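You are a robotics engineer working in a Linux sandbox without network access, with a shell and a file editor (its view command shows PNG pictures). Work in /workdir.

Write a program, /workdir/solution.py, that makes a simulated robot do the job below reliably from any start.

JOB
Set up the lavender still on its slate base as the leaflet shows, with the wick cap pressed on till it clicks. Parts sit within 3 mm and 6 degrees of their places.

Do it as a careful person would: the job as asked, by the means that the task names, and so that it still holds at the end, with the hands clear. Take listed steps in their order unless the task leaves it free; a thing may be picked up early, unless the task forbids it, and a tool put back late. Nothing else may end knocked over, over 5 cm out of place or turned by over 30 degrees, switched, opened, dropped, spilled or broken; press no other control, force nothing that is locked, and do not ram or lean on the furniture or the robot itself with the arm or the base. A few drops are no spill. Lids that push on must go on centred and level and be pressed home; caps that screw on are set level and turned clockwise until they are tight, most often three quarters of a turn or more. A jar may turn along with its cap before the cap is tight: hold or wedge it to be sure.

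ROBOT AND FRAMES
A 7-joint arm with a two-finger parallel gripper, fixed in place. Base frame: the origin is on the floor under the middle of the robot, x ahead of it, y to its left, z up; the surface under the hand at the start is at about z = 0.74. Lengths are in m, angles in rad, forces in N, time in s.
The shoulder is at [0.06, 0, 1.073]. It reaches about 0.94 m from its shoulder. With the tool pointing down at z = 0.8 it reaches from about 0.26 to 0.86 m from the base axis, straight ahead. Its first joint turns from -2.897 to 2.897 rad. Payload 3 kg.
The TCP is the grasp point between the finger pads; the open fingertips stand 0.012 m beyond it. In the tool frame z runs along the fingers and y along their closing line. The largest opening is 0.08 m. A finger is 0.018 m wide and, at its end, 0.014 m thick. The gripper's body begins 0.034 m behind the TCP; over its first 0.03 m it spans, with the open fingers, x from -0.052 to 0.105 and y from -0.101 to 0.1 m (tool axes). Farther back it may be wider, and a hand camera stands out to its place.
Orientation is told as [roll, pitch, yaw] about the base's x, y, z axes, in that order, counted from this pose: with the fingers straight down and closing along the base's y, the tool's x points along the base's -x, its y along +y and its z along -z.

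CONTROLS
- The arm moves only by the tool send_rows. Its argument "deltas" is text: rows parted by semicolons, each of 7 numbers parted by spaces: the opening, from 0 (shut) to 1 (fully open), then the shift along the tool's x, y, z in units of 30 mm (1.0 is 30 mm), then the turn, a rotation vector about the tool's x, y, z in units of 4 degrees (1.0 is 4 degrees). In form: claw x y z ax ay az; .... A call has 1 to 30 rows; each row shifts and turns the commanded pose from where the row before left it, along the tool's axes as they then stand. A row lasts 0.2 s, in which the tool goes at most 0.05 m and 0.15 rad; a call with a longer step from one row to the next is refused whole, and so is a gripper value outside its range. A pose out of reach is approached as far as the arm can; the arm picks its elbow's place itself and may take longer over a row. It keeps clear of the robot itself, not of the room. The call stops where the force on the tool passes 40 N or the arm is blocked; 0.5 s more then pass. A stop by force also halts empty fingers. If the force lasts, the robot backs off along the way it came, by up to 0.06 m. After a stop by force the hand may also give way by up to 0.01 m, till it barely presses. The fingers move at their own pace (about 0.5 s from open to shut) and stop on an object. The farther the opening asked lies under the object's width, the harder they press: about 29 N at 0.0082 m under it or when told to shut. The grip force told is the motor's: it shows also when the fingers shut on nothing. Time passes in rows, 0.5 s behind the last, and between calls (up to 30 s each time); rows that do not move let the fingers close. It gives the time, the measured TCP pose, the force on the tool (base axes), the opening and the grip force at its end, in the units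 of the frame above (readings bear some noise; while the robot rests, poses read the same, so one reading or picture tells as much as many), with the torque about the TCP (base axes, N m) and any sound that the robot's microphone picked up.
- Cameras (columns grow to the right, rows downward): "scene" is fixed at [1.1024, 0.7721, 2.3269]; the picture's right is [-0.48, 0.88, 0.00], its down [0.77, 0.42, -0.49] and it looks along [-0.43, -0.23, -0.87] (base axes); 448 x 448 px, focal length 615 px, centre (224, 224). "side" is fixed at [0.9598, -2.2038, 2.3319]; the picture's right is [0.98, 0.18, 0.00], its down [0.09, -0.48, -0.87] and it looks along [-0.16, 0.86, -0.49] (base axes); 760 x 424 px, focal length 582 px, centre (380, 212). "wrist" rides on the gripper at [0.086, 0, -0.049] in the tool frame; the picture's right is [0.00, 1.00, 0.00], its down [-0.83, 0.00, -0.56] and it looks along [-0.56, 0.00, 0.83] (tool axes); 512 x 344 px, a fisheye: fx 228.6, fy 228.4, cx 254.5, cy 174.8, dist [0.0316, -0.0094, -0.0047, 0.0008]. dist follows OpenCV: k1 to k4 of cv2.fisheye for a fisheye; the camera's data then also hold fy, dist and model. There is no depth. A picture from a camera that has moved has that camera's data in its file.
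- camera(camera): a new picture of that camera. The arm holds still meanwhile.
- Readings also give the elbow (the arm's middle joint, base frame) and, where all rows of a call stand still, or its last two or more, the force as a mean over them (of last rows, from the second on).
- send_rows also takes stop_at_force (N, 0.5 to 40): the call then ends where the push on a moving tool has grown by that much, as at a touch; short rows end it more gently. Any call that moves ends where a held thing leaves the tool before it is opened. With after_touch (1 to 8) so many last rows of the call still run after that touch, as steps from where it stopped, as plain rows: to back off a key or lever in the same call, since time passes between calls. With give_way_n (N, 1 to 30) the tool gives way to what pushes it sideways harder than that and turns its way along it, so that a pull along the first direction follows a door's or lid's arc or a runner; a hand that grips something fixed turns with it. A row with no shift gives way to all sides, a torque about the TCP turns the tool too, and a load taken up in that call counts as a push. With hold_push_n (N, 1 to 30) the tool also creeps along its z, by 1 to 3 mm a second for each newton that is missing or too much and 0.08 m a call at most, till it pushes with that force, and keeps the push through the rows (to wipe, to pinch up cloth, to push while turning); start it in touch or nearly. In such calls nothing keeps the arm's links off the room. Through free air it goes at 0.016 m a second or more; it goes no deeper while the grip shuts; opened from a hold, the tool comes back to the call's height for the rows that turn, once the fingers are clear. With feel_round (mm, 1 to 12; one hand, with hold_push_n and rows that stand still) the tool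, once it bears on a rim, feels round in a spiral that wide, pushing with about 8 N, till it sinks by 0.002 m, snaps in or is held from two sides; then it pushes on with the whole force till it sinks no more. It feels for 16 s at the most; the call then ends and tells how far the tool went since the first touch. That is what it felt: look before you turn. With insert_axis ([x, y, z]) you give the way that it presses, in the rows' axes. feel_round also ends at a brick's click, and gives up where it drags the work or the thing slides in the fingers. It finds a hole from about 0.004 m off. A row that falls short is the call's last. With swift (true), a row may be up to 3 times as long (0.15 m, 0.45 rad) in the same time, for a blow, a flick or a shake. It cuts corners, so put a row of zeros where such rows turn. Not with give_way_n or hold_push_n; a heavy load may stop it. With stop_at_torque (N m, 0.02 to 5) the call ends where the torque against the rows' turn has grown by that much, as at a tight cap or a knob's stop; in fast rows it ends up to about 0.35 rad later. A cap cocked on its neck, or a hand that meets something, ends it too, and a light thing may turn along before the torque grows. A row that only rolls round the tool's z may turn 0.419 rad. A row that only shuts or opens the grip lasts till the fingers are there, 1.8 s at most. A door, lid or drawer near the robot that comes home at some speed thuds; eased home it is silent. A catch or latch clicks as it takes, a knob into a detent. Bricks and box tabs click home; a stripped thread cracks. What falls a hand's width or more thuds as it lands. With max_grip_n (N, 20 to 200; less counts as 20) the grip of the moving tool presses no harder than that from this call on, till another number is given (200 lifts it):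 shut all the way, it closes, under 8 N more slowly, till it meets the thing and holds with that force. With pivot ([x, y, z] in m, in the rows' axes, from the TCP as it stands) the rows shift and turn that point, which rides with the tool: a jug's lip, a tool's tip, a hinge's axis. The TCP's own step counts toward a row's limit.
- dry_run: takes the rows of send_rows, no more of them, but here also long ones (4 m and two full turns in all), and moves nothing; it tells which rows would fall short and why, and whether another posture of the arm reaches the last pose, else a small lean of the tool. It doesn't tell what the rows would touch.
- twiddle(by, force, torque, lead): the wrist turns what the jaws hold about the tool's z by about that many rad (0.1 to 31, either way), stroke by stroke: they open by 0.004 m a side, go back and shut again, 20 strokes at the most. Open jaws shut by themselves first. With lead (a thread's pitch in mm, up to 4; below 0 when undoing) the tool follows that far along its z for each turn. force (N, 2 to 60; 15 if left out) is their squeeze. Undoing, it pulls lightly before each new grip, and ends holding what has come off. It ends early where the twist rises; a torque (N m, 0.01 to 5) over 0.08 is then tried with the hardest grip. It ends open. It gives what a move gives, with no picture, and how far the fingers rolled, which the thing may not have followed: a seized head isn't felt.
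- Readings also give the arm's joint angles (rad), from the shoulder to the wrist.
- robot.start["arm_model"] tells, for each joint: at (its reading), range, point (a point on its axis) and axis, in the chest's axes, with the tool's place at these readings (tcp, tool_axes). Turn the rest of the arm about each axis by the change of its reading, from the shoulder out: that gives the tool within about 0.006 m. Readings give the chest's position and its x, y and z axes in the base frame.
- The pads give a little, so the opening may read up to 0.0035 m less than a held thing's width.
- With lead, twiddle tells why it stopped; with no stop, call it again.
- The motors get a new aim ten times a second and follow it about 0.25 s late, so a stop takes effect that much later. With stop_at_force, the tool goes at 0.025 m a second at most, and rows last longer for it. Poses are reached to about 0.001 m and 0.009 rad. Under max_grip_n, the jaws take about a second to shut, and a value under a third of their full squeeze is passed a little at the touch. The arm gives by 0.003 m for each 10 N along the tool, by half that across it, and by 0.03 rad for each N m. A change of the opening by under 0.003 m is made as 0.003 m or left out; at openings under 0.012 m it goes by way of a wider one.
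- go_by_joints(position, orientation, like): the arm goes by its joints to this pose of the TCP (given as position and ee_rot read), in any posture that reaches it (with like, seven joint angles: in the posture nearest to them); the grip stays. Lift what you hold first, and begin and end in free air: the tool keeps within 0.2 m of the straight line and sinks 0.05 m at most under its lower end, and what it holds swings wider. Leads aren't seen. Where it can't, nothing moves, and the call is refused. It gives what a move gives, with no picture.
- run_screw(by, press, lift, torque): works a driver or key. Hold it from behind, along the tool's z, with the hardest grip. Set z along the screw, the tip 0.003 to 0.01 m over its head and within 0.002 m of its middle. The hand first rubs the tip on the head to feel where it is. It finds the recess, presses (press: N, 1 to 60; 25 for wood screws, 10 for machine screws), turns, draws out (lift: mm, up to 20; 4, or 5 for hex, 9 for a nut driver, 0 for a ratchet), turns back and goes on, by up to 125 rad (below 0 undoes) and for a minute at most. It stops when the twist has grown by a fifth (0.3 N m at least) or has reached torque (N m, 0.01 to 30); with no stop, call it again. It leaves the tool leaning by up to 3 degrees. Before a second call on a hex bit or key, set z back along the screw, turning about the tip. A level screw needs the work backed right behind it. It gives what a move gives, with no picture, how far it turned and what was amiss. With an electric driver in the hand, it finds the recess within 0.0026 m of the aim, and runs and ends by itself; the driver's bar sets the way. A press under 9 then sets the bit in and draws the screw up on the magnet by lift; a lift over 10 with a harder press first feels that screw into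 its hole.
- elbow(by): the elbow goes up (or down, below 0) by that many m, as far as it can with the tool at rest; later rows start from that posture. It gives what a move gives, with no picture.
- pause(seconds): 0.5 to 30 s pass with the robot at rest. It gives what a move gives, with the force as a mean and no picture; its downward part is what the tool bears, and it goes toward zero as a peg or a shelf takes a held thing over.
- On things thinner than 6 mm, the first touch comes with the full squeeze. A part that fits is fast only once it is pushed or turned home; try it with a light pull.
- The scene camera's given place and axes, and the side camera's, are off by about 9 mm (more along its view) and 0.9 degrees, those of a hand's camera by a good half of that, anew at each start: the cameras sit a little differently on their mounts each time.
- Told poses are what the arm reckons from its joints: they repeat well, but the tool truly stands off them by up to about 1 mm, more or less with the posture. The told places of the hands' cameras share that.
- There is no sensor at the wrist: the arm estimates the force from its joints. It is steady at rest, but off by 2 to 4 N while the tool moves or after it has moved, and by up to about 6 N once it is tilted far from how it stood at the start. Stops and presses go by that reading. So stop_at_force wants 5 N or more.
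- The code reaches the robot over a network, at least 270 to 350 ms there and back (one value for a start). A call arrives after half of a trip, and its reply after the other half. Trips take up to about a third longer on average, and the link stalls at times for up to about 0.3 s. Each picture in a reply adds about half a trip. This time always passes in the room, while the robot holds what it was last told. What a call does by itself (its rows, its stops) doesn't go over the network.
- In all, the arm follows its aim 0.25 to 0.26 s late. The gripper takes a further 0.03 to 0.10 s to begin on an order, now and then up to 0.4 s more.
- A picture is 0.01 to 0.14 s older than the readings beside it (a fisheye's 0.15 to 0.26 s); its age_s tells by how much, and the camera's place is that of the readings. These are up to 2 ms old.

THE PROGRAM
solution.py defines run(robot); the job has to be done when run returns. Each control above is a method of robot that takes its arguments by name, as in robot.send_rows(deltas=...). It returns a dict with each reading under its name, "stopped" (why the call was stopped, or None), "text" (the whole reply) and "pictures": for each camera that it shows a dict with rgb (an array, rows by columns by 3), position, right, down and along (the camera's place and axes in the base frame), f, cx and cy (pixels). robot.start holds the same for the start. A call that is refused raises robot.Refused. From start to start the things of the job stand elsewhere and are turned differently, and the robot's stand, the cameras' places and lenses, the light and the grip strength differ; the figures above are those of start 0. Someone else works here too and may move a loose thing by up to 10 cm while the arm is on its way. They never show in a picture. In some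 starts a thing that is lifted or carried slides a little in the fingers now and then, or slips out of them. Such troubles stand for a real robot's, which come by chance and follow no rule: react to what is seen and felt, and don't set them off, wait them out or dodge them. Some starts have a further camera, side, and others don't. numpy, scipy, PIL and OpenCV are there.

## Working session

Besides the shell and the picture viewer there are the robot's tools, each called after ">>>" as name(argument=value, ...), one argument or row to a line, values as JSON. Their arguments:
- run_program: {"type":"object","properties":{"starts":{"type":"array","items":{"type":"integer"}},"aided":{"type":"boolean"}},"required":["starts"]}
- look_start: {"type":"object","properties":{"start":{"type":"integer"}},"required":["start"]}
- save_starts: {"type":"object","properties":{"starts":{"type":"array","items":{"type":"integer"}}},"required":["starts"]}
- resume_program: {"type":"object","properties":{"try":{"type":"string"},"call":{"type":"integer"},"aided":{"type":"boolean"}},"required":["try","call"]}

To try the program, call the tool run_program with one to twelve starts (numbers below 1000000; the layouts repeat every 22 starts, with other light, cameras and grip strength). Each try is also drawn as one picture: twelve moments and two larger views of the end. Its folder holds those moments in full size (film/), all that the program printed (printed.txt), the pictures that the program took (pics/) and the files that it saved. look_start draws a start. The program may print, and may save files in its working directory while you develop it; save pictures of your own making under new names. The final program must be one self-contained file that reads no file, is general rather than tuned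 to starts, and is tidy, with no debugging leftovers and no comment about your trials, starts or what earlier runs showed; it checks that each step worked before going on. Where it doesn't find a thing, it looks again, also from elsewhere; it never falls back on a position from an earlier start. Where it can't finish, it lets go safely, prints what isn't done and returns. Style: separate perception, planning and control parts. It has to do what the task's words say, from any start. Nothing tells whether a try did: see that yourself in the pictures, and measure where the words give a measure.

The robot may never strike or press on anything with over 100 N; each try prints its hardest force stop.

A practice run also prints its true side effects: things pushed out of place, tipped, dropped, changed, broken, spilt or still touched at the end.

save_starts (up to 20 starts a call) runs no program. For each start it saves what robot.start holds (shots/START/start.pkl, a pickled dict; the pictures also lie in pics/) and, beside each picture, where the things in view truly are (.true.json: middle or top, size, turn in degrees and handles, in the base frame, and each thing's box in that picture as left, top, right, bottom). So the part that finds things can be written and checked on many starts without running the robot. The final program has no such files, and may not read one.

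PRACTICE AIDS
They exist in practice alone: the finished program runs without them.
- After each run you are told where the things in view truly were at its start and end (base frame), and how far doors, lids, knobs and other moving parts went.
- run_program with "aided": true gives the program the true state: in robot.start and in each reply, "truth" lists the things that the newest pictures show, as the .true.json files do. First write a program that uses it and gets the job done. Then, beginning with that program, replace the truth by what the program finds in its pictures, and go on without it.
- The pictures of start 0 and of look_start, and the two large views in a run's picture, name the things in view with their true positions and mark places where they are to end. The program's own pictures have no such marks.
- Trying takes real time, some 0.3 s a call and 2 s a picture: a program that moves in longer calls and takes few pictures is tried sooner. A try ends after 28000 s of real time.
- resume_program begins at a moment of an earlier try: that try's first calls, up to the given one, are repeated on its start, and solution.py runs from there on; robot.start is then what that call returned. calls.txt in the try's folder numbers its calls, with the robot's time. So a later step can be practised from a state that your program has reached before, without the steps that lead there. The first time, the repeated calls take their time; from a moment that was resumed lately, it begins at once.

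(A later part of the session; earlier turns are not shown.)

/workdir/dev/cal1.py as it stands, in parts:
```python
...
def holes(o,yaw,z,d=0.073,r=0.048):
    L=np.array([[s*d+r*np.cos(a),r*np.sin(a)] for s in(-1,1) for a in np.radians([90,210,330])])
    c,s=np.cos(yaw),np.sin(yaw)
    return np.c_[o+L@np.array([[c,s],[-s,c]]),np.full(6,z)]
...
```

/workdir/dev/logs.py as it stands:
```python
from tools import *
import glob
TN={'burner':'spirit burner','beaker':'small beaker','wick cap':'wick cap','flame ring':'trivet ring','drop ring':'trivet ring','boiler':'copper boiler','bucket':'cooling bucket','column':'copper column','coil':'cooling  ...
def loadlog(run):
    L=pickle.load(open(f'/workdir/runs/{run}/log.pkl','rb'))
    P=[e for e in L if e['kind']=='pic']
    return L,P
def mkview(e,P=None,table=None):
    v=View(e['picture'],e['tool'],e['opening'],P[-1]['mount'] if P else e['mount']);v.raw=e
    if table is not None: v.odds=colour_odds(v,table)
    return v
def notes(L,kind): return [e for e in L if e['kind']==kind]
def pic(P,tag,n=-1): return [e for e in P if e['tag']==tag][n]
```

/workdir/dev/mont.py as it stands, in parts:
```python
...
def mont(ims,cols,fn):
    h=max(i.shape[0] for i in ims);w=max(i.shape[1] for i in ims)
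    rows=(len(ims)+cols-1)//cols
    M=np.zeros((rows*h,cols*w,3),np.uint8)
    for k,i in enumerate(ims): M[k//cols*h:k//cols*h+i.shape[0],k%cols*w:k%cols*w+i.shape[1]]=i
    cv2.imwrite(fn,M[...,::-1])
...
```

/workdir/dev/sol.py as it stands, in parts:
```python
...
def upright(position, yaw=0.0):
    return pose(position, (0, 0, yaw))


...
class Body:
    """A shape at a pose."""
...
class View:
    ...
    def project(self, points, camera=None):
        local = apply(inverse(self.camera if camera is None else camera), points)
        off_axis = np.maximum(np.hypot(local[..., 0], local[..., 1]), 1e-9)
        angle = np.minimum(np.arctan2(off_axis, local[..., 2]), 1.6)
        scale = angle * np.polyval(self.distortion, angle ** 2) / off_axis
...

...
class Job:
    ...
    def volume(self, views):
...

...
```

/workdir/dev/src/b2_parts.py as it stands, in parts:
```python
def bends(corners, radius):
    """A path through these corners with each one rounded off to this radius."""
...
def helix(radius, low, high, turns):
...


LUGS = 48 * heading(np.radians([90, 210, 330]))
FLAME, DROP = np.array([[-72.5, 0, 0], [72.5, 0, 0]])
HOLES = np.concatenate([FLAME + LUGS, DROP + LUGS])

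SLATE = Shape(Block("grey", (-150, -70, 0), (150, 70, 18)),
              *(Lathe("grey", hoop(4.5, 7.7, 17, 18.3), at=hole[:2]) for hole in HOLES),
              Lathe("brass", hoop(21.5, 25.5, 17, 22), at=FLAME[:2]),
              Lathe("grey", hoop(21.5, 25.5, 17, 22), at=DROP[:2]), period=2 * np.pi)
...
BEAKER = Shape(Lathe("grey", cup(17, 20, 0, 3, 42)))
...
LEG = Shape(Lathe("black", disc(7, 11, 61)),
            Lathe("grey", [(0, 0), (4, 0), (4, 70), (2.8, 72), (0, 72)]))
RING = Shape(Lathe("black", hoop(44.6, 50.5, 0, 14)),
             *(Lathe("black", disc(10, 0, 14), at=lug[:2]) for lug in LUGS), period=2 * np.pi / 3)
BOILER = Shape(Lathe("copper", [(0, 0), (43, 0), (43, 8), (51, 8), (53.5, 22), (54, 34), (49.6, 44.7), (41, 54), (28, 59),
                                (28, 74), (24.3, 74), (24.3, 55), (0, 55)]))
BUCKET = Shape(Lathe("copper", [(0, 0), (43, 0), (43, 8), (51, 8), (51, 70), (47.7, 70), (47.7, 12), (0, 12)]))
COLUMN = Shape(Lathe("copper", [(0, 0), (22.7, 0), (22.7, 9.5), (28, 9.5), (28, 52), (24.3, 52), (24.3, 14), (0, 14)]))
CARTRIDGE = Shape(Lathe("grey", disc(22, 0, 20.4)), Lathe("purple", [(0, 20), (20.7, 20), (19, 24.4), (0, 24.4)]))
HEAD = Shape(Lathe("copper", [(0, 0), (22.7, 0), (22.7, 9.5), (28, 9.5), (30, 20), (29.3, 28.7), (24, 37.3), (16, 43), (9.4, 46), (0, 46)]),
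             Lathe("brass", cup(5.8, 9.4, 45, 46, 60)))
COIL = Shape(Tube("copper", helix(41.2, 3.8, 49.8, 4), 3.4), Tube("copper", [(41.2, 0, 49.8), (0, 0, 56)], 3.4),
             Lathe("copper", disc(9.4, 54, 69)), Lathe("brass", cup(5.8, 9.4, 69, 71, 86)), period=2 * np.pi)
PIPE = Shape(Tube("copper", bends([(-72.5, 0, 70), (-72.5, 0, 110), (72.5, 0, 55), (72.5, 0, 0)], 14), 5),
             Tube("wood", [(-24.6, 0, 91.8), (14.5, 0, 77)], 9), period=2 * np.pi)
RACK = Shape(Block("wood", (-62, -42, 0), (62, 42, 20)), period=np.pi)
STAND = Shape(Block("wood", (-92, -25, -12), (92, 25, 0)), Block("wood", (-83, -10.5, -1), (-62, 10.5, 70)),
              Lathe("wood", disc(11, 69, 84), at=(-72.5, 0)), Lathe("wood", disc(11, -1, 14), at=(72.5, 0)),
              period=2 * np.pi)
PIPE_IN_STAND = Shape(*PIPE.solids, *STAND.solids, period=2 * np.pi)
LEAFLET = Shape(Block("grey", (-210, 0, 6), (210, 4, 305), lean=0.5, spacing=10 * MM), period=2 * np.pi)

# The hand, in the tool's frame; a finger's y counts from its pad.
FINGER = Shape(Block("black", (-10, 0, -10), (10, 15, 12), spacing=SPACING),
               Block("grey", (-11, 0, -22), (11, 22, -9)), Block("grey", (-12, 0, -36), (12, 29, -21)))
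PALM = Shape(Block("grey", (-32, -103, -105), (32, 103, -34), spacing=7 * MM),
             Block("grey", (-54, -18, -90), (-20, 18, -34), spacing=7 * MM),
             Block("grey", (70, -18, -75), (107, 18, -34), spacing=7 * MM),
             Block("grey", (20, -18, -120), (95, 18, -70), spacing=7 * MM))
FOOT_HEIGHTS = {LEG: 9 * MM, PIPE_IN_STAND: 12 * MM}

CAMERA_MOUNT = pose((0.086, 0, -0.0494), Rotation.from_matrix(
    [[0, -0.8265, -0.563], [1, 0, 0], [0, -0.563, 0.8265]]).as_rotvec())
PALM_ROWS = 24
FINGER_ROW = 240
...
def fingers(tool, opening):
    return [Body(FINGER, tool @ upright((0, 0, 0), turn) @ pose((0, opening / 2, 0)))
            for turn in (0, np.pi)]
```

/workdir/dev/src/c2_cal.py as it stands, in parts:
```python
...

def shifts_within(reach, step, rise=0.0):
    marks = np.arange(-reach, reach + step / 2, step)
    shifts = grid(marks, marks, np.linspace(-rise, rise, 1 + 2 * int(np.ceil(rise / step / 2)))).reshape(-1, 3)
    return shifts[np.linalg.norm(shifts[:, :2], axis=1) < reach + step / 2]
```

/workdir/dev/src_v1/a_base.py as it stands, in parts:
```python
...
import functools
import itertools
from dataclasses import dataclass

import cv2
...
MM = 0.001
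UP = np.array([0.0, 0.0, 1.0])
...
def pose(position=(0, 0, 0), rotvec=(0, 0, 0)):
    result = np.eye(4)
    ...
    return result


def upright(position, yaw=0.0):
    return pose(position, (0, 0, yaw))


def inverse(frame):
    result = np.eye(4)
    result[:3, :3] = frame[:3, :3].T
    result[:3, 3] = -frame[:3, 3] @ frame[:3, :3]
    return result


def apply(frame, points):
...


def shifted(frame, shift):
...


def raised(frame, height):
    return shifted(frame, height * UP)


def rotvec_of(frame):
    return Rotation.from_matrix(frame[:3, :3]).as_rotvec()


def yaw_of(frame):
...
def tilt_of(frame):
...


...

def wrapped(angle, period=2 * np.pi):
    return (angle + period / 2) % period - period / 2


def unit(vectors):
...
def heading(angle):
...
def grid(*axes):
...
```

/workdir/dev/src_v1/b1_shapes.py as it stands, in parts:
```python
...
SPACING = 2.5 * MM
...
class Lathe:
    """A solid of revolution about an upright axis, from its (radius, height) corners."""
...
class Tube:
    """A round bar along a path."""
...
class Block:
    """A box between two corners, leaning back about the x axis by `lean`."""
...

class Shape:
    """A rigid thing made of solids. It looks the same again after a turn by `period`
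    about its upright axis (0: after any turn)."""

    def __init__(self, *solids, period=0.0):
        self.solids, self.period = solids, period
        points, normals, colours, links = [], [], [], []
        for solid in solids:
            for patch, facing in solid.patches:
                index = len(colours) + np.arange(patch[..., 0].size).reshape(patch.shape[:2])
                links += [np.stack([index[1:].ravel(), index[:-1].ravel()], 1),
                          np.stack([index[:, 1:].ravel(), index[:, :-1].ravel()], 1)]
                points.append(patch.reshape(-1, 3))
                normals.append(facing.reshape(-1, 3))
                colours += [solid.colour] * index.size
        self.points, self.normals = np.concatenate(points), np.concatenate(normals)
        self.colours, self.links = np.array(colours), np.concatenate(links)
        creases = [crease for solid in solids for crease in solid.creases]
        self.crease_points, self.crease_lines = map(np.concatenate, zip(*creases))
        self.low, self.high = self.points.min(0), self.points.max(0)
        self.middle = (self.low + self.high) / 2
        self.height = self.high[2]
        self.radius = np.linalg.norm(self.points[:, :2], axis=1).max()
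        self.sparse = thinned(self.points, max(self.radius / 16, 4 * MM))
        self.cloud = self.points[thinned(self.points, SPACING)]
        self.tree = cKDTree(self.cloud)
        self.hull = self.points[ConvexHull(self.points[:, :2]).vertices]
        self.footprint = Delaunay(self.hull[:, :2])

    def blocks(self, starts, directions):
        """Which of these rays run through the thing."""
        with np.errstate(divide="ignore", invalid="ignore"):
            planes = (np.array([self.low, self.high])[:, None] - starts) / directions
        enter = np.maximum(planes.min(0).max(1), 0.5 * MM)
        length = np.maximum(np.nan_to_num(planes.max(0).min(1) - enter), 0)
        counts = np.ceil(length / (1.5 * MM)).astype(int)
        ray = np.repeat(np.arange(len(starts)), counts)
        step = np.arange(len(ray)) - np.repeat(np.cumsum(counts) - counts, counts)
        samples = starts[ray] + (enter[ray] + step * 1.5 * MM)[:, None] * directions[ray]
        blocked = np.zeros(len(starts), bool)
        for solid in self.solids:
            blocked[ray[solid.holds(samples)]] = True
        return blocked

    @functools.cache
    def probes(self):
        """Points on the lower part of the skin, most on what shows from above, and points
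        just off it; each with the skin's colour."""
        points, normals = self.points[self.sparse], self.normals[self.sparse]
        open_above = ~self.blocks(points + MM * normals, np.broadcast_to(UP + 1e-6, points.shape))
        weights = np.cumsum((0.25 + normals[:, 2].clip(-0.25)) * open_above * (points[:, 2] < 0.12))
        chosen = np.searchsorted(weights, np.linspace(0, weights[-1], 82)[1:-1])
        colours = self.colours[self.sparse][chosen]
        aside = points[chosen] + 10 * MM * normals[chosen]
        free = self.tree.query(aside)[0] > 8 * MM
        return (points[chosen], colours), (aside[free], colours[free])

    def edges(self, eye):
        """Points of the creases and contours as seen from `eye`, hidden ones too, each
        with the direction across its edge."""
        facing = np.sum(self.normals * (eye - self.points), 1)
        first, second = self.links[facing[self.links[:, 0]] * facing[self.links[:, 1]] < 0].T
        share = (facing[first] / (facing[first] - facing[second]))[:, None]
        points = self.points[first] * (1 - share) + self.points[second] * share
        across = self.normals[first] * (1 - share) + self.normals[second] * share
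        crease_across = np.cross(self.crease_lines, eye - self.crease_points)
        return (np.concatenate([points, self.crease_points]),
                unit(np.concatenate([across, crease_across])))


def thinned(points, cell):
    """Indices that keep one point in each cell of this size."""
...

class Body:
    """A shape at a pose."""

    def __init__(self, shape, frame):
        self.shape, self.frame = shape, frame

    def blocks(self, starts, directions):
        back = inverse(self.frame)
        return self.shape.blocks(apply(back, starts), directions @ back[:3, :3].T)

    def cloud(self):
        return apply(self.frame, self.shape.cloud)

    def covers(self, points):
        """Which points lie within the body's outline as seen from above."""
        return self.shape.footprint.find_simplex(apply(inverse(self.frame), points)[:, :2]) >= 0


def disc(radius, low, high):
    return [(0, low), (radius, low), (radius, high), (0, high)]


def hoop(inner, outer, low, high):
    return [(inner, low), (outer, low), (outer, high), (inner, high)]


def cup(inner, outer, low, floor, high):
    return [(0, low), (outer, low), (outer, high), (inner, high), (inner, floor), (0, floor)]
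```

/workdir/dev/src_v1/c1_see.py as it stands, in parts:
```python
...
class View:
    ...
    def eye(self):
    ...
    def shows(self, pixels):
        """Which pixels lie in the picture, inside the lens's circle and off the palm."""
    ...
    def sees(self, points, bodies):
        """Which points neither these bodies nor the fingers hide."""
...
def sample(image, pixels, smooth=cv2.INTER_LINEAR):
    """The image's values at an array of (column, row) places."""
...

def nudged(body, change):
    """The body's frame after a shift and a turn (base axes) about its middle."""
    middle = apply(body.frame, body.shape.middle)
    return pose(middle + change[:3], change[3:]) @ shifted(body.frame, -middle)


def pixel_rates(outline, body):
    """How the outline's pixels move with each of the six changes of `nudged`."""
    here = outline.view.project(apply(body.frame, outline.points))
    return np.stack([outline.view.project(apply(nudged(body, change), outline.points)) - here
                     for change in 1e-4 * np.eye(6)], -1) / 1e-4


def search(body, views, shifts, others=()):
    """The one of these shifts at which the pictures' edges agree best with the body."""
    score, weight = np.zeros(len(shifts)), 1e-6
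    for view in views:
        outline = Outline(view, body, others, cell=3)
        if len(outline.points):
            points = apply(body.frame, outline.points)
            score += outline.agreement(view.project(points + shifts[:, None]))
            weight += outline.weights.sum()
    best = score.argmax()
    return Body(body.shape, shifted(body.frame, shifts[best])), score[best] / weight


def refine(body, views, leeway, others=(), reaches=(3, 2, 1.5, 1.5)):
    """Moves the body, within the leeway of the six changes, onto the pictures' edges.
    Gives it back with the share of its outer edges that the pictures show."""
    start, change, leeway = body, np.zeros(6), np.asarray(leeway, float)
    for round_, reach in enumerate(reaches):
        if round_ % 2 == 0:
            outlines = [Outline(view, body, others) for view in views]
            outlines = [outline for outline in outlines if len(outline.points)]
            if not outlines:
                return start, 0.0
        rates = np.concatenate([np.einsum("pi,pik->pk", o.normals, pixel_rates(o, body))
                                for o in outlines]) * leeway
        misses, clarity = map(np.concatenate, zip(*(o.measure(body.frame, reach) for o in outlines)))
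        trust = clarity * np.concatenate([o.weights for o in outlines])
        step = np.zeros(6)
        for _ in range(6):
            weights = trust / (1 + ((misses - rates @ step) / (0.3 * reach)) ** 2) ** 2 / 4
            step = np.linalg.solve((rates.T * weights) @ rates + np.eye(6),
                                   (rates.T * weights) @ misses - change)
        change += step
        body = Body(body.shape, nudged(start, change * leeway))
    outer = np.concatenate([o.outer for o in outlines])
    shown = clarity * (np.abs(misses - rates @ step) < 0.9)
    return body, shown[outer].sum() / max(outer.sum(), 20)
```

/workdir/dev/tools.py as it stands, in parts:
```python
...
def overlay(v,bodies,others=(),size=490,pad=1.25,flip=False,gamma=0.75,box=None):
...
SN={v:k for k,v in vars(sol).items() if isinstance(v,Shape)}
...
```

```bash
cd /workdir/dev; cp -r src src_v1; cat g1.py; cat ../start0/pics/000_wrist.json | head -c 600; python3 - <<'EOF'
import sys;sys.path.insert(0,'/workdir/dev')
from logs import *
for n,sh in [(SN[s],s) for s in (BURNER,BEAKER,CAP,LEG,RING,BOILER,BUCKET,COLUMN,CARTRIDGE,HEAD,COIL,PIPE)]:
    c=sh.cloud;com=c.mean(0);th=np.radians(np.arange(0,181))
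    h=np.array([-((c-com)@np.array([0,np.sin(t),np.cos(t)])).min() for t in th])
    hp=np.r_[h[1],h,h[-2]];m=np.flatnonzero(hp[1:-1]<=ndimage.minimum_filter1d(h,9,mode='reflect'))
    print(n,(com*1e3).round(1),[(int(i),round(h[i]*1e3,1)) for i in m])
EOF
```

```text
from tools import *
import os
def scene7(k):
    fn=f'/tmp/scene{k}.pkl'
    if not os.path.exists(fn):
        V,sl=load7(k);V=V[:10];tt=table_tint(V)
        for v in V: v.odds=colour_odds(v,tt)
        vol=ColourVolume(V,(-0.2,-0.2),(1.0,1.0),sl.frame[2,3]);lf=find_leaflet(vol,V,[sl])
        W=[BURNER,BEAKER,CAP,*[LEG]*6,RING,RING,BOILER,BUCKET,COLUMN,CARTRIDGE,HEAD,COIL,PIPE_IN_STAND]
        F=find_parts(vol,V,W,[sl,lf]);print(k,len(F),[(SN[b.shape],round(float(b.quality),2)) for b in F[-3:]],[b.frame[:2,3] for b in F if b.shape is CAP])
        pickle.dump([(SN[b.shape],b.frame) for b in [sl,lf,*F]],open(fn,'wb'))
    return [Body(getattr(sol,n),f) for n,f in pickle.load(open(fn,'rb'))]
if __name__=='__main__':
  for k in map(int,sys.argv[1:]):
    B=scene7(k);sl=B[0];arm=Arm(pickle.load(open(f'shots/{k}/start.pkl','rb')))
    p=[b for b in B if b.shape is PIPE_IN_STAND][0];B.remove(p);B+=[Body(PIPE,p.frame),Body(STAND,p.frame)]
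    loose=B[2:];out=[];t0=time.time();cur=arm.tool_at(0.8,0.5,1.05)
    for st in leaflet_steps():
        b=[q for q in loose if q.shape is st.shape][0];loose.remove(b);B.remove(b)
        pl=Planner(arm,sl.frame[2,3],B);tg=sl.frame@st.place
        g=pl.grasp(b,raised(tg,0.0275) if st.name=='cartridge' else tg,st.grips)
        if g is None: out.append(st.name+':NONE')
        else:
            a=b.frame@g[1]@g[0].tool;c=tg@g[2]@g[0].tool
            r1=Planner(arm,sl.frame[2,3],B+[b]).route(cur,raised(a,0.06),g[0].opening);r2=pl.route(raised(a,0.06),raised(c,st.depth+0.03),g[0].width,Body(st.shape,inverse(g[0].tool)));cur=raised(c,0.07)
            out.append(f'{st.name[:4]}:t{np.degrees(tilt_of(a@DOWN)):.0f},{np.degrees(arm.polar(a)[3]):.0f},{np.degrees(arm.polar(c)[3]):.0f}/{r1 and len(r1)}/{r2 and len(r2)}')
        B.append(Body(st.shape,tg))
    print(k,' '.join(out),f'{time.time()-t0:.0f}s',flush=True)
{"position": [0.2647, 0.4388, 1.13], "right": [-0.0002, 1.0, -0.0016], "down": [0.8263, 0.0011, 0.5632], "along": [0.5632, -0.0012, -0.8263], "f": 228.6, "cx": 254.5, "cy": 174.8, "fy": 228.4, "dist": [0.0316, -0.0094, -0.0047, 0.0008], "model": "fisheye", "age_s": 0.213}BURNER [ 0.2 -0.  12.8] [(0, np.float64(12.8)), (90, np.float64(20.0)), (143, np.float64(17.8)), (180, np.float64(16.2))]
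BEAKER [ 0.2  0.  18.9] [(0, np.float64(18.9)), (90, np.float64(20.0)), (180, np.float64(23.1))]
CAP [ 0.2 -0.  10.1] [(0, np.float64(10.1)), (90, np.float64(13.0)), (138, np.float64(13.2)), (180, np.float64(15.2))]
LEG [ 0.  -0.1 36.1] [(0, np.float64(36.1)), (90, np.float64(6.7)), (180, np.float64(35.9))]
RING [ 0.  -0.4  7.6] [(0, np.float64(7.6)), (90, np.float64(50.1)), (180, np.float64(6.4))]
BOILER [ 0.2 -0.  33.4] [(0, np.float64(33.4)), (88, np.float64(53.9)), (126, np.float64(46.8)), (180, np.float64(40.6))]
BUCKET [ 0.2 -0.  30. ] [(0, np.float64(30.0)), (90, np.float64(51.0)), (180, np.float64(40.0))]
COLUMN [ 0.2 -0.  24.9] [(0, np.float64(24.9)), (90, np.float64(27.9)), (180, np.float64(27.1))]
CARTRIDGE [-0.1 -0.  13.2] [(0, np.float64(13.2)), (90, np.float64(22.0)), (180, np.float64(11.2))]
HEAD [-0.3 -0.1 24.4] [(0, np.float64(24.4)), (95, np.float64(29.5)), (123, np.float64(27.1)), (180, np.float64(35.6))]
COIL [ 0.8  0.1 32.4] [(11, np.float64(31.3)), (90, np.float64(44.6)), (133, np.float64(43.4)), (180, np.float64(53.6))]
PIPE [ 7.   0.1 71.9] [(0, np.float64(69.4)), (87, np.float64(8.8))]
```

```bash
cd /workdir/dev; cat > h4.py <<'EOF'
from logs import *
L,P=loadlog('010_start10');i=[k for k,e in enumerate(P) if e['tag']=='trouble'][0]
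v=mkview(P[i],P);ims=[P[i]['picture']['rgb']]
L6,P6=loadlog('010_start6');ims.append(pic(P6,'trouble',0)['picture']['rgb'])
c=v.project(np.array([0.447,0.544,0.747]));print(c)
ims.append(overlay(v,[Body(LEG,upright((0,0,5)))],box=(*c,60),size=344))
ims.append(cv2.resize(cv2.imread('/workdir/pics/leaflet.png')[...,::-1],(512,344)) if __import__('os').path.exists('/workdir/pics/leaflet.png') else ims[-1])
mont(ims,2,'../view/m.png')
EOF
python3 h4.py; ls ../pics ../view | head -30
```

```text
[291.95 141.95]
../pics:

../view:
a.png
b.png
leaf0.png
leaf1.png
leaf10.png
leaf11.png
leaf2.png
leaf3.png
leaf4.png
leaf5.png
leaf6.png
leaf7.png
leaf8.png
leaf9.png
leaf_all.png
m.png
m1.png
m2.png
m3.png
scenes0.png
scenes12.png
scenes18.png
scenes6.png
```

View /workdir/view/m.png

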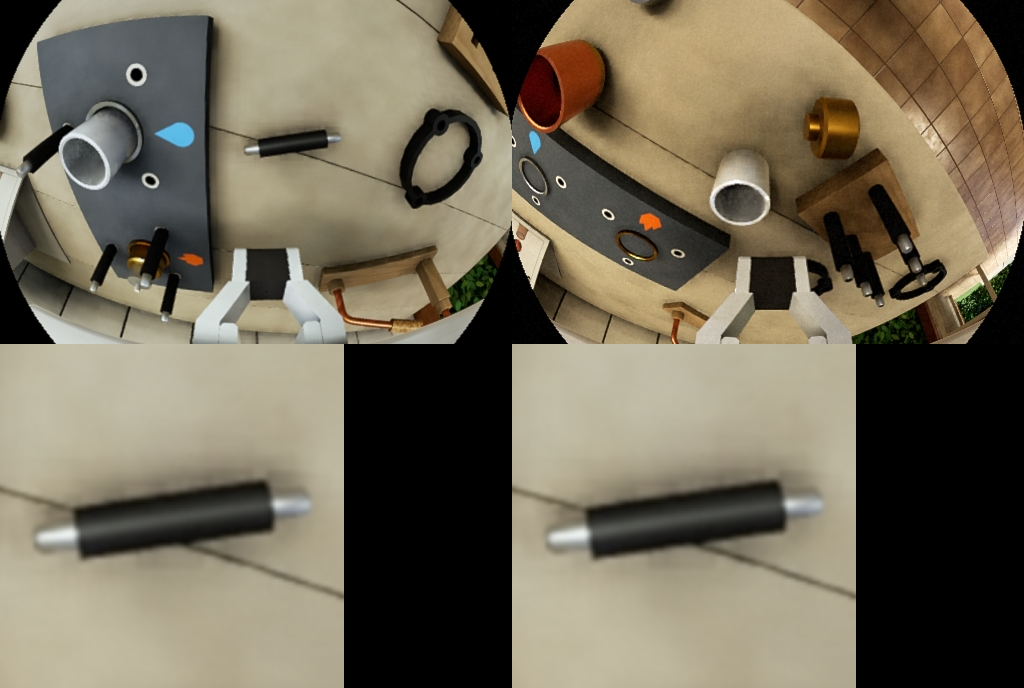

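```bash
cd /workdir/dev/src; python3 - <<'EOF'
s=open('a_base.py').read()
s=s.replace('''def raised(frame, height):
    return shifted(frame, height * UP)
''','''def raised(frame, height):
    return shifted(frame, height * UP)


def turned(frame, rotvec, centre):
    """The frame after a turn (base axes) about this point."""
    return pose(centre, rotvec) @ shifted(frame, -np.asarray(centre))
''')
s=s.replace('''def upright(position, yaw=0.0):
    return pose(position, (0, 0, yaw))
''','''def upright(position, yaw=0.0):
    return pose(position, (0, 0, yaw))


def spin(angle):
    return pose(rotvec=(0, 0, angle))


def tip(angle):
    return pose(rotvec=(0, angle, 0))
''')
s=s.replace('''def wrapped(''','''def angle_between(first, second):
    return np.linalg.norm(rotvec_of(inverse(first) @ second))


def wrapped(''')
s=s.replace("import itertools\n","import itertools\nfrom collections import Counter\n")
open('a_base.py','w').write(s)

s=open('b1_shapes.py').read()
a=s.index('class Shape:');b=s.index('    def blocks(self, starts, directions):\n        """Which of these rays')
s=s[:a]+'''class Shape:
    """A rigid thing made of solids. It looks the same again after a turn by `period`
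    about its upright axis (0: after any turn) and, if `reversible`, upside down."""

    def __init__(self, *solids, period=0.0, reversible=False):
        self.solids, self.period, self.reversible = solids, period, reversible
        points, normals, colours, links = [], [], [], []
        for solid in solids:
            for patch, facing in solid.patches:
                index = len(colours) + np.arange(patch[..., 0].size).reshape(patch.shape[:2])
                links += [np.stack([index[1:].ravel(), index[:-1].ravel()], 1),
                          np.stack([index[:, 1:].ravel(), index[:, :-1].ravel()], 1)]
                points.append(patch.reshape(-1, 3))
                normals.append(facing.reshape(-1, 3))
                colours += [solid.colour] * index.size
        self.points, self.normals = np.concatenate(points), np.concatenate(normals)
        self.colours, self.links = np.array(colours), np.concatenate(links)
        creases = [crease for solid in solids for crease in solid.creases]
        self.crease_points, self.crease_lines = map(np.concatenate, zip(*creases))
        self.low, self.high = self.points.min(0), self.points.max(0)
        self.middle = (self.low + self.high) / 2 * UP
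        self.radius = np.linalg.norm(self.points[:, :2], axis=1).max()
        self.extent = np.linalg.norm(self.points - self.middle, axis=1).max()
        self.sparse = thinned(self.points, max(self.radius / 16, 4 * MM))
        self.cloud = self.points[thinned(self.points, SPACING)]
        self.tree = cKDTree(self.cloud)
        self.hull = self.points[ConvexHull(self.points).vertices]

    def turns(self, step=np.radians(12)):
        return np.array([spin(angle) for angle in np.arange(0, 6.28, self.period or step)])

    def symmetries(self):
        """The motions after which the thing is the same again."""
        flipped = turned(np.eye(4), (0, np.pi, 0), self.middle) @ self.turns()
        return np.concatenate([self.turns(), flipped][:1 + self.reversible])

    def resting(self, attitude):
        """The thing's frame when it is turned so and touches z = 0, its middle over the origin."""
        x, y, _ = apply(attitude, self.middle)
        return shifted(attitude, (-x, -y, -apply(attitude, self.hull)[:, 2].min()))

    @functools.cache
    def stable_tilts(self, roll=0.0):
        """The tilts at which the thing comes to rest, each with how far from it the thing
        still falls back."""
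        tilts = np.radians(np.arange(181))
        hull = apply(spin(roll), self.hull - self.cloud.mean(0))
        heights = np.array([-apply(tip(tilt), hull)[:, 2].min() for tilt in tilts])
        peaks = tilts[heights == ndimage.maximum_filter1d(heights, 7, mode="mirror")]
        dips = tilts[heights == ndimage.minimum_filter1d(heights, 15, mode="mirror")]
        dips = dips[dips < 2] if self.reversible else dips
        return [(tilt, np.abs(peaks - tilt).min()) for tilt in dips]

    @functools.cache
    def fallen_rests(self):
        """The thing's frames when it lies on z = 0 otherwise than on its foot."""
        rolls = (np.pi / 2, -np.pi / 2) if self.period else (0.0,)
        return [self.resting(tip(tilt) @ spin(roll)) for roll in rolls
                for tilt, _ in self.stable_tilts(roll) if tilt > 1]

'''+s[b:]
a=s.index('    @functools.cache\n    def probes');b=s.index('    def edges(self, eye):')
s=s[:a]+s[b:]
a=s.index('class Body:')
s=s[:a]+'''class Body:
    """A shape at a pose."""

    def __init__(self, shape, frame):
        self.shape, self.frame = shape, frame
        self.middle = apply(frame, shape.middle)
        self.stands = tilt_of(frame) < 0.01

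    def moved(self, change):
        """The body after a shift and a turn (base axes) about its middle."""
        return Body(self.shape, shifted(turned(self.frame, change[3:], self.middle), change[:3]))

    def blocks(self, starts, directions):
        back = inverse(self.frame)
        return self.shape.blocks(apply(back, starts), directions @ back[:3, :3].T)

    def cloud(self):
        return apply(self.frame, self.shape.cloud)

    @functools.cached_property
    def footprint(self):
        """The corners of the body's outline as seen from above, at the level of its foot."""
        corners = apply(self.frame, self.shape.hull)
        corners[:, 2] = corners[:, 2].min()
        return corners[ConvexHull(corners[:, :2]).vertices]

    def covers(self, points):
        """Which points lie within the footprint."""
        sides = np.roll(self.footprint, -1, 0) - self.footprint
        return (np.cross(sides, points[:, None] - self.footprint)[..., 2] >= 0).all(1)

    def probes(self):
        """Points on the lower part of the skin, most on what shows from above, and points
        just off it; each with the skin's colour."""
        shape, up = self.shape, self.frame[2, :3]
        points, normals = shape.points[shape.sparse], shape.normals[shape.sparse]
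        exposed = ~shape.blocks(points + MM * normals, np.broadcast_to(up + 1e-6, points.shape))
        exposed &= apply(self.frame, points)[:, 2] < 0.12
        weights = np.cumsum((0.25 + (normals @ up).clip(-0.25)) * exposed)
        chosen = np.searchsorted(weights, np.linspace(0, weights[-1], 82)[1:-1])
        colours = shape.colours[shape.sparse][chosen]
        aside = points[chosen] + 10 * MM * normals[chosen]
        free = shape.tree.query(aside)[0] > 8 * MM
        return ((apply(self.frame, points[chosen]), colours),
                (apply(self.frame, aside[free]), colours[free]))
'''
open('b1_shapes.py','w').write(s)

s=open('b2_parts.py').read()
a=s.index('SLATE = Shape(');b=s.index('# The hand, in')
s=s[:a]+'''SLATE = Shape(Block("grey", (-150, -70, 0), (150, 70, 18)),
              *(Lathe("grey", hoop(4.5, 7.7, 17, 18.3), at=hole[:2]) for hole in HOLES),
              Lathe("brass", hoop(21.5, 25.5, 17, 22), at=FLAME[:2]),
              Lathe("grey", hoop(21.5, 25.5, 17, 22), at=DROP[:2]), period=2 * np.pi)
BURNER = Shape(Lathe("brass", [(0, 0), (20, 0), (20, 19.5), (18, 22), (8.8, 22), (8, 29), (0, 29)]))
BEAKER = Shape(Lathe("grey", cup(17, 20, 0, 3, 42)))
CAP = Shape(Lathe("grey", [(0, 0), (13, 0), (13, 16.2), (3, 18), (3, 25.3), (0, 25.3)]))
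LEG = Shape(Lathe("black", disc(7, 11, 61)),
            Lathe("grey", [(0, 0), (2.8, 0), (4, 2), (4, 70), (2.8, 72), (0, 72)]), reversible=True)
RING = Shape(Lathe("black", hoop(44.6, 50.5, 0, 14)),
             *(Lathe("black", disc(10, 0, 14), at=lug[:2]) for lug in LUGS),
             period=2 * np.pi / 3, reversible=True)
BOILER = Shape(Lathe("copper", [(0, 0), (43, 0), (43, 8), (51, 8), (53.5, 22), (54, 34),
                                (49.6, 44.7), (41.5, 54.5), (28, 59), (28, 74), (24.3, 74),
                                (24.3, 55), (0, 55)]))
BUCKET = Shape(Lathe("copper", [(0, 0), (43, 0), (43, 8), (51, 8), (51, 70), (47.7, 70),
                                (47.7, 12), (0, 12)]))
COLUMN = Shape(Lathe("copper", [(0, 0), (22.7, 0), (22.7, 9.5), (28, 9.5), (28, 52), (24.3, 52),
                                (24.3, 14), (0, 14)]))
CARTRIDGE = Shape(Lathe("grey", disc(22, 0, 20.4)),
                  Lathe("purple", [(0, 20), (20.7, 20), (19, 24.4), (0, 24.4)]))
HEAD = Shape(Lathe("copper", [(0, 0), (22.7, 0), (22.7, 9.5), (28, 9.5), (30, 20), (29.3, 28.7),
                              (24, 37.3), (16, 43), (9.4, 46), (0, 46)]),
             Lathe("brass", cup(5.8, 9.4, 45, 46, 60)))
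COIL = Shape(Tube("copper", helix(41.2, 3.8, 49.8, 4), 3.4),
             Tube("copper", [(41.2, 0, 49.8), (0, 0, 56)], 3.4),
             Lathe("copper", disc(9.4, 54, 72)), Lathe("brass", cup(5.8, 9.4, 71.5, 72, 86)),
             period=2 * np.pi)
PIPE_PATH = bends([(-72.5, 0, 70), (-72.5, 0, 110), (72.5, 0, 55), (72.5, 0, 0)], 14)
PIPE = Shape(Tube("copper", PIPE_PATH, 5), Tube("wood", [(-24.6, 0, 91.8), (14.5, 0, 77)], 9),
             period=2 * np.pi)
RACK = Shape(Block("wood", (-62, -42, 0), (62, 42, 20)), period=np.pi)
STAND = Shape(Block("wood", (-92, -25, -12), (92, 25, 0)),
              Block("wood", (-83, -10.5, -1), (-62, 10.5, 70)),
              Lathe("wood", disc(11, 69, 84), at=FLAME[:2]),
              Lathe("wood", disc(11, -1, 14), at=DROP[:2]), period=2 * np.pi)
PIPE_IN_STAND = Shape(*PIPE.solids, *STAND.solids, period=2 * np.pi)
LEAFLET = Shape(Block("grey", (-210, 0, 6), (210, 4, 305), lean=0.5, spacing=10 * MM),
                period=2 * np.pi)
# How high over the table the things stand that are laid out in a holder.
FOOT_HEIGHTS = {LEG: 9 * MM, PIPE_IN_STAND: 12 * MM}

'''+s[b:]
s=s.replace('''FOOT_HEIGHTS = {LEG: 9 * MM, PIPE_IN_STAND: 12 * MM}

CAMERA_MOUNT''','''
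CAMERA_MOUNT''')
s=s.replace('''    return [Body(FINGER, tool @ upright((0, 0, 0), turn) @ pose((0, opening / 2, 0)))
            for turn in (0, np.pi)]''','''    return [Body(FINGER, tool @ spin(turn) @ pose((0, opening / 2, 0))) for turn in (0, np.pi)]''')
s=s.replace('''               Block("grey", (-11, 0, -22), (11, 22, -9)), Block("grey", (-12, 0, -36), (12, 29, -21)))''','''               Block("grey", (-11, 0, -22), (11, 22, -9)),
               Block("grey", (-12, 0, -36), (12, 29, -21)))''')
open('b2_parts.py','w').write(s)

s=open('c1_see.py').read()
a=s.index('def nudged(');b=s.index('def search(')
s=s[:a]+'''def pixel_rates(outline, body):
    """How the outline's pixels move with each of the six changes of `Body.moved`."""
    here = outline.view.project(apply(body.frame, outline.points))
    return np.stack([outline.view.project(apply(body.moved(change).frame, outline.points)) - here
                     for change in 1e-4 * np.eye(6)], -1) / 1e-4


def shifts_within(reach, step, rise=0.0):
    marks = np.arange(-reach, reach + step / 2, step)
    heights = np.linspace(-rise, rise, 1 + 2 * int(np.ceil(rise / step / 2)))
    shifts = grid(marks, marks, heights).reshape(-1, 3)
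    return shifts[np.linalg.norm(shifts[:, :2], axis=1) < reach + step / 2]


'''+s[b:]
s=s.replace("body = Body(body.shape, nudged(start, change * leeway))","body = start.moved(change * leeway)")
open('c1_see.py','w').write(s)

s=open('c2_cal.py').read()
s=s[:s.index('\n\ndef shifts_within')]
open('c2_cal.py','w').write(s)
EOF
cat > c3_find.py <<'EOF'


# Brightness, red over green and green over blue (logarithms, counted from the table top's)
# of each colour: their usual values and their spreads.
COLOURS = {
    "copper": ((-1.2, 0.78, 0.42), (0.8, 0.28, 0.28)),
    "brass": ((-1.1, 0.28, 0.82), (0.6, 0.14, 0.28)),
    "purple": ((-0.8, 0.22, -0.92), (0.5, 0.14, 0.22)),
    "black": ((-2.3, 0.07, -0.03), (0.6, 0.16, 0.22)),
    "grey": ((-0.4, -0.11, -0.22), (0.7, 0.07, 0.09)),
    "wood": ((-0.8, 0.18, 0.21), (0.45, 0.07, 0.09)),
    "table": ((-0.1, 0.00, 0.00), (0.45, 0.035, 0.04)),
}


def tint(rgb):
    """The cubic term undoes the camera's flattening of highlights."""
    levels = np.log(np.maximum(rgb, 0) + 8) + 0.55 * (rgb / 255) ** 3
    red, green, blue = np.moveaxis(levels, -1, 0)
    return np.stack([green, red - green, green - blue], -1)


def table_tint(views):
    """The tint of the table top, as the commonest one in the middle of the pictures."""
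    tints = np.concatenate([tint(view.rgb[60:230:4, 150:360:4]).reshape(-1, 3) for view in views])
    tints = tints[tints[:, 0] > np.percentile(tints[:, 0], 40)]
    middle = np.median(tints, 0)
    for width in (0.2, 0.1, 0.06, 0.06):
        middle = np.median(tints[np.linalg.norm((tints - middle)[:, 1:], axis=1) < width], 0)
    return middle


def colour_odds(view, table):
    """For each colour, an image of how likely (0 to 255) each pixel is to show it."""
    tints = tint(view.rgb) - table
    odds = {name: np.exp(-0.5 * (((tints - usual) / spread) ** 2).sum(-1)) / np.prod(spread)
            for name, (usual, spread) in COLOURS.items()}
    total = sum(odds.values()) + 0.1
    return {name: (255 * value / total).astype(np.uint8) for name, value in odds.items()}


def colour_share(body, views, others=()):
    """How far the body has its own colours in the pictures, and the table round it not."""
    shape, inside, outside = body.shape, [np.zeros(1)], [np.zeros(1)]
    points, colours = apply(body.frame, shape.points[shape.sparse]), shape.colours[shape.sparse]
    normals = shape.normals[shape.sparse] @ body.frame[:3, :3].T
    round_it = body.footprint + 8 * MM * unit((body.footprint - body.middle) * [1, 1, 0])
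    for view in views:
        seen = np.sum(normals * unit(view.eye - points), 1) > 0.4
        seen[seen] = view.sees(points[seen], [body, *others])
        for colour in set(colours[seen]):
            pixels = view.project(points[seen & (colours == colour)])
            inside.append(sample(view.odds[colour], pixels) / 255)
        pixels = view.project(round_it[view.sees(round_it, [body])])
        outside.append(sample(view.odds[shape.solids[0].colour], pixels) / 255)
    return np.concatenate(inside).mean() * (1 - np.concatenate(outside).mean())


class ColourVolume:
    """The space over a stretch of the table, with the colours that the views agree on."""

    CELL, LAYER, LAYERS = 4 * MM, 8 * MM, 16

    def __init__(self, views, middle, reach, level):
        self.level, self.matches = level, {}
        self.places = grid(*(np.arange(at - reach, at + reach, self.CELL) for at in middle[:2]))
        layers = [self.layer(views, level + self.LAYER * (index + 0.5))
                  for index in range(self.LAYERS)]
        self.colours = dict(zip(COLOURS, zip(*layers)))

    def layer(self, views, height):
        cells = np.insert(self.places, 2, height, axis=2)
        votes, voters = 0, 0.3
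        for view in views:
            pixels = view.project(cells)
            seen = view.shows(pixels) & (pixels[..., 1] < FINGER_ROW)
            votes += seen * np.array([sample(view.odds[name], pixels) for name in COLOURS], "f4")
            voters += seen
        return (votes / 255 / voters).astype(np.float32) ** 2

    def match(self, probes, yaw):
        """Over the stretch: how well a thing's colours fill it and end at its skin."""
        score = np.zeros(self.places.shape[:2], np.float32)
        for (points, colours), weight in zip(probes, (1.0, -0.8)):
            for point, colour in zip(apply(spin(yaw), points), colours):
                index = np.clip(int(point[2] / self.LAYER), 0, self.LAYERS - 1)
                shift = np.c_[np.eye(2), -np.rint(point[1::-1] / self.CELL)]
                score += weight / len(points) * cv2.warpAffine(
                    self.colours[colour][index], shift, score.shape[::-1], flags=cv2.INTER_NEAREST)
        return score

    def peaks(self, model, yaws):
        """The likeliest frames for a body that is given as it would rest at the origin."""
        probes, score, best_yaw = model.probes(), -1, 0
        for yaw in yaws:
            match = self.match(probes, yaw)
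            score, best_yaw = np.maximum(score, match), np.where(match > score, yaw, best_yaw)
        near_table = ndimage.uniform_filter(self.colours["table"][0], 60) > 0.1
        peaks = (score == ndimage.maximum_filter(score, 7)) & (score > 0.01) & near_table
        order = np.argsort(-score[peaks])[:200]
        return [upright((*place, self.level), yaw) @ model.frame
                for place, yaw in zip(self.places[peaks][order], best_yaw[peaks][order])]

    def candidates(self, model, count, taken, yaws=None):
        """The likeliest bodies of this model that keep clear of the taken ones."""
        key = model.shape, model.frame.tobytes()
        if key not in self.matches:
            period, radius = turning(model)
            every = np.arange(0, period + 1e-6, 8 * MM / radius)
            self.matches[key] = self.peaks(model, every if yaws is None else yaws)
        bodies = (Body(model.shape, frame) for frame in self.matches[key])
        return list(itertools.islice((body for body in bodies if has_room(body, taken)), count))


def turning(body):
    """After what turn about the vertical the body looks the same, and how far out it reaches."""
    if np.linalg.norm(body.frame[:2, 2]) < 0.01:
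        return body.shape.period, body.shape.radius
    return np.pi * (2 - body.shape.reversible), body.shape.extent


def laid_out(shape):
    return Body(shape, upright(FOOT_HEIGHTS.get(shape, 0.0) * UP))


def has_room(body, others):
    """Whether the body is within the arm's reach and has its bit of table to itself."""
    if not 0.2 < np.linalg.norm(body.middle[:2]) < 1.05:
        return False
    inner = 0.6 * body.footprint + 0.4 * body.middle
    return not any(other.covers(inner).any() for other in others)


def nearest_views(views, body, count):
    """The views that show the body largest."""
    showing = [view for view in views if view.sees(body.middle[None], [])[0]]
    return sorted(showing, key=lambda view: np.linalg.norm(view.eye - body.middle))[:count]


def settle(body, views, reach, others=(), turn=None):
    """Fits a body that rests within `reach` and `turn` of where it is thought to be. Gives
    it back with the fit's quality (0 to 1)."""
    period, radius = turning(body)
    turn = min(period / 2, 1.5 * reach / radius if turn is None else turn)
    turns = np.linspace(-turn, turn, 1 + 2 * int(turn * radius / (2.5 * MM)))
    shifts = shifts_within(reach, max(reach / 8, MM))
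    body, _ = max((search(body.moved(angle * np.eye(6)[5]), views, shifts, others)
                   for angle in turns), key=lambda found: found[1])
    body, shown = refine(body, views, [5 * MM, 5 * MM, 0, 0, 0, 0.1 * bool(period)], others)
    return body, shown * np.sqrt(colour_share(body, views, others))


def marks_shown(slate, views):
    """How much brighter the white marks round the slate's holes are than the holes."""
    circle = heading(np.linspace(0, 2 * np.pi, 8, endpoint=False))
    marks = (HOLES[:, None] + 18 * UP + np.array([6, 13])[:, None, None, None] * circle) * MM
    marks = apply(slate.frame, marks)
    inner, outer = np.mean([sample(view.rgb, view.project(marks)).mean((1, 2, 3))
                            for view in views], 0)
    return inner - outer


def find_slate(volume, views):
    fits = [settle(body, nearest_views(views, body, 2), 16 * MM)
            for body in volume.candidates(laid_out(SLATE), 3, [])]
    slate, quality = max(fits, key=lambda fit: fit[1], default=(None, 0))
    if quality < 0.25:
        return None
    ways = [Body(SLATE, slate.frame @ spin(turn)) for turn in (0, np.pi)]
    return max(ways, key=lambda way: marks_shown(way, nearest_views(views, way, 3)))


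def find_leaflet(volume, views, taken):
    """The leaflet leans at the back of the table, facing the robot."""
    facing = np.arange(-1.5, 0, 0.04)
    fits = [(body, 0) for body in volume.candidates(laid_out(LEAFLET), 6, taken, facing)]
    for _ in range(2):
        fits = [settle(body, nearest_views(views, body, 3), 40 * MM, taken, turn=0.12)
                for body, _ in fits]
    leaflet, quality = max(fits, key=lambda fit: fit[1], default=(None, 0))
    return leaflet if quality > 0.3 else None


def find_parts(volume, views, wanted, taken):
    """Finds things of the wanted shapes that stand as they are laid out, the surest first,
    each on a spot of its own."""
    wanted, found, fits = list(wanted), [], {}
    while wanted:
        options = []
        for shape in set(wanted):
            for body in volume.candidates(laid_out(shape), 3 if shape.period else 12, taken + found):
                key = shape, *body.middle
                if key not in fits:
                    fits[key] = settle(body, nearest_views(views, body, 3), 8 * MM, taken + found,
                                       np.pi if shape is RING else None)
                options.append(fits[key])
        options = [fit for fit in options if fit[1] > 0.4 and has_room(fit[0], taken + found)]
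        if not options:
            break
        body, quality = max(options, key=lambda fit: fit[1])
        body.quality = quality  # DEV
        found.append(body)
        wanted.remove(body.shape)
    return found
EOF
```

```text
(no output)
```

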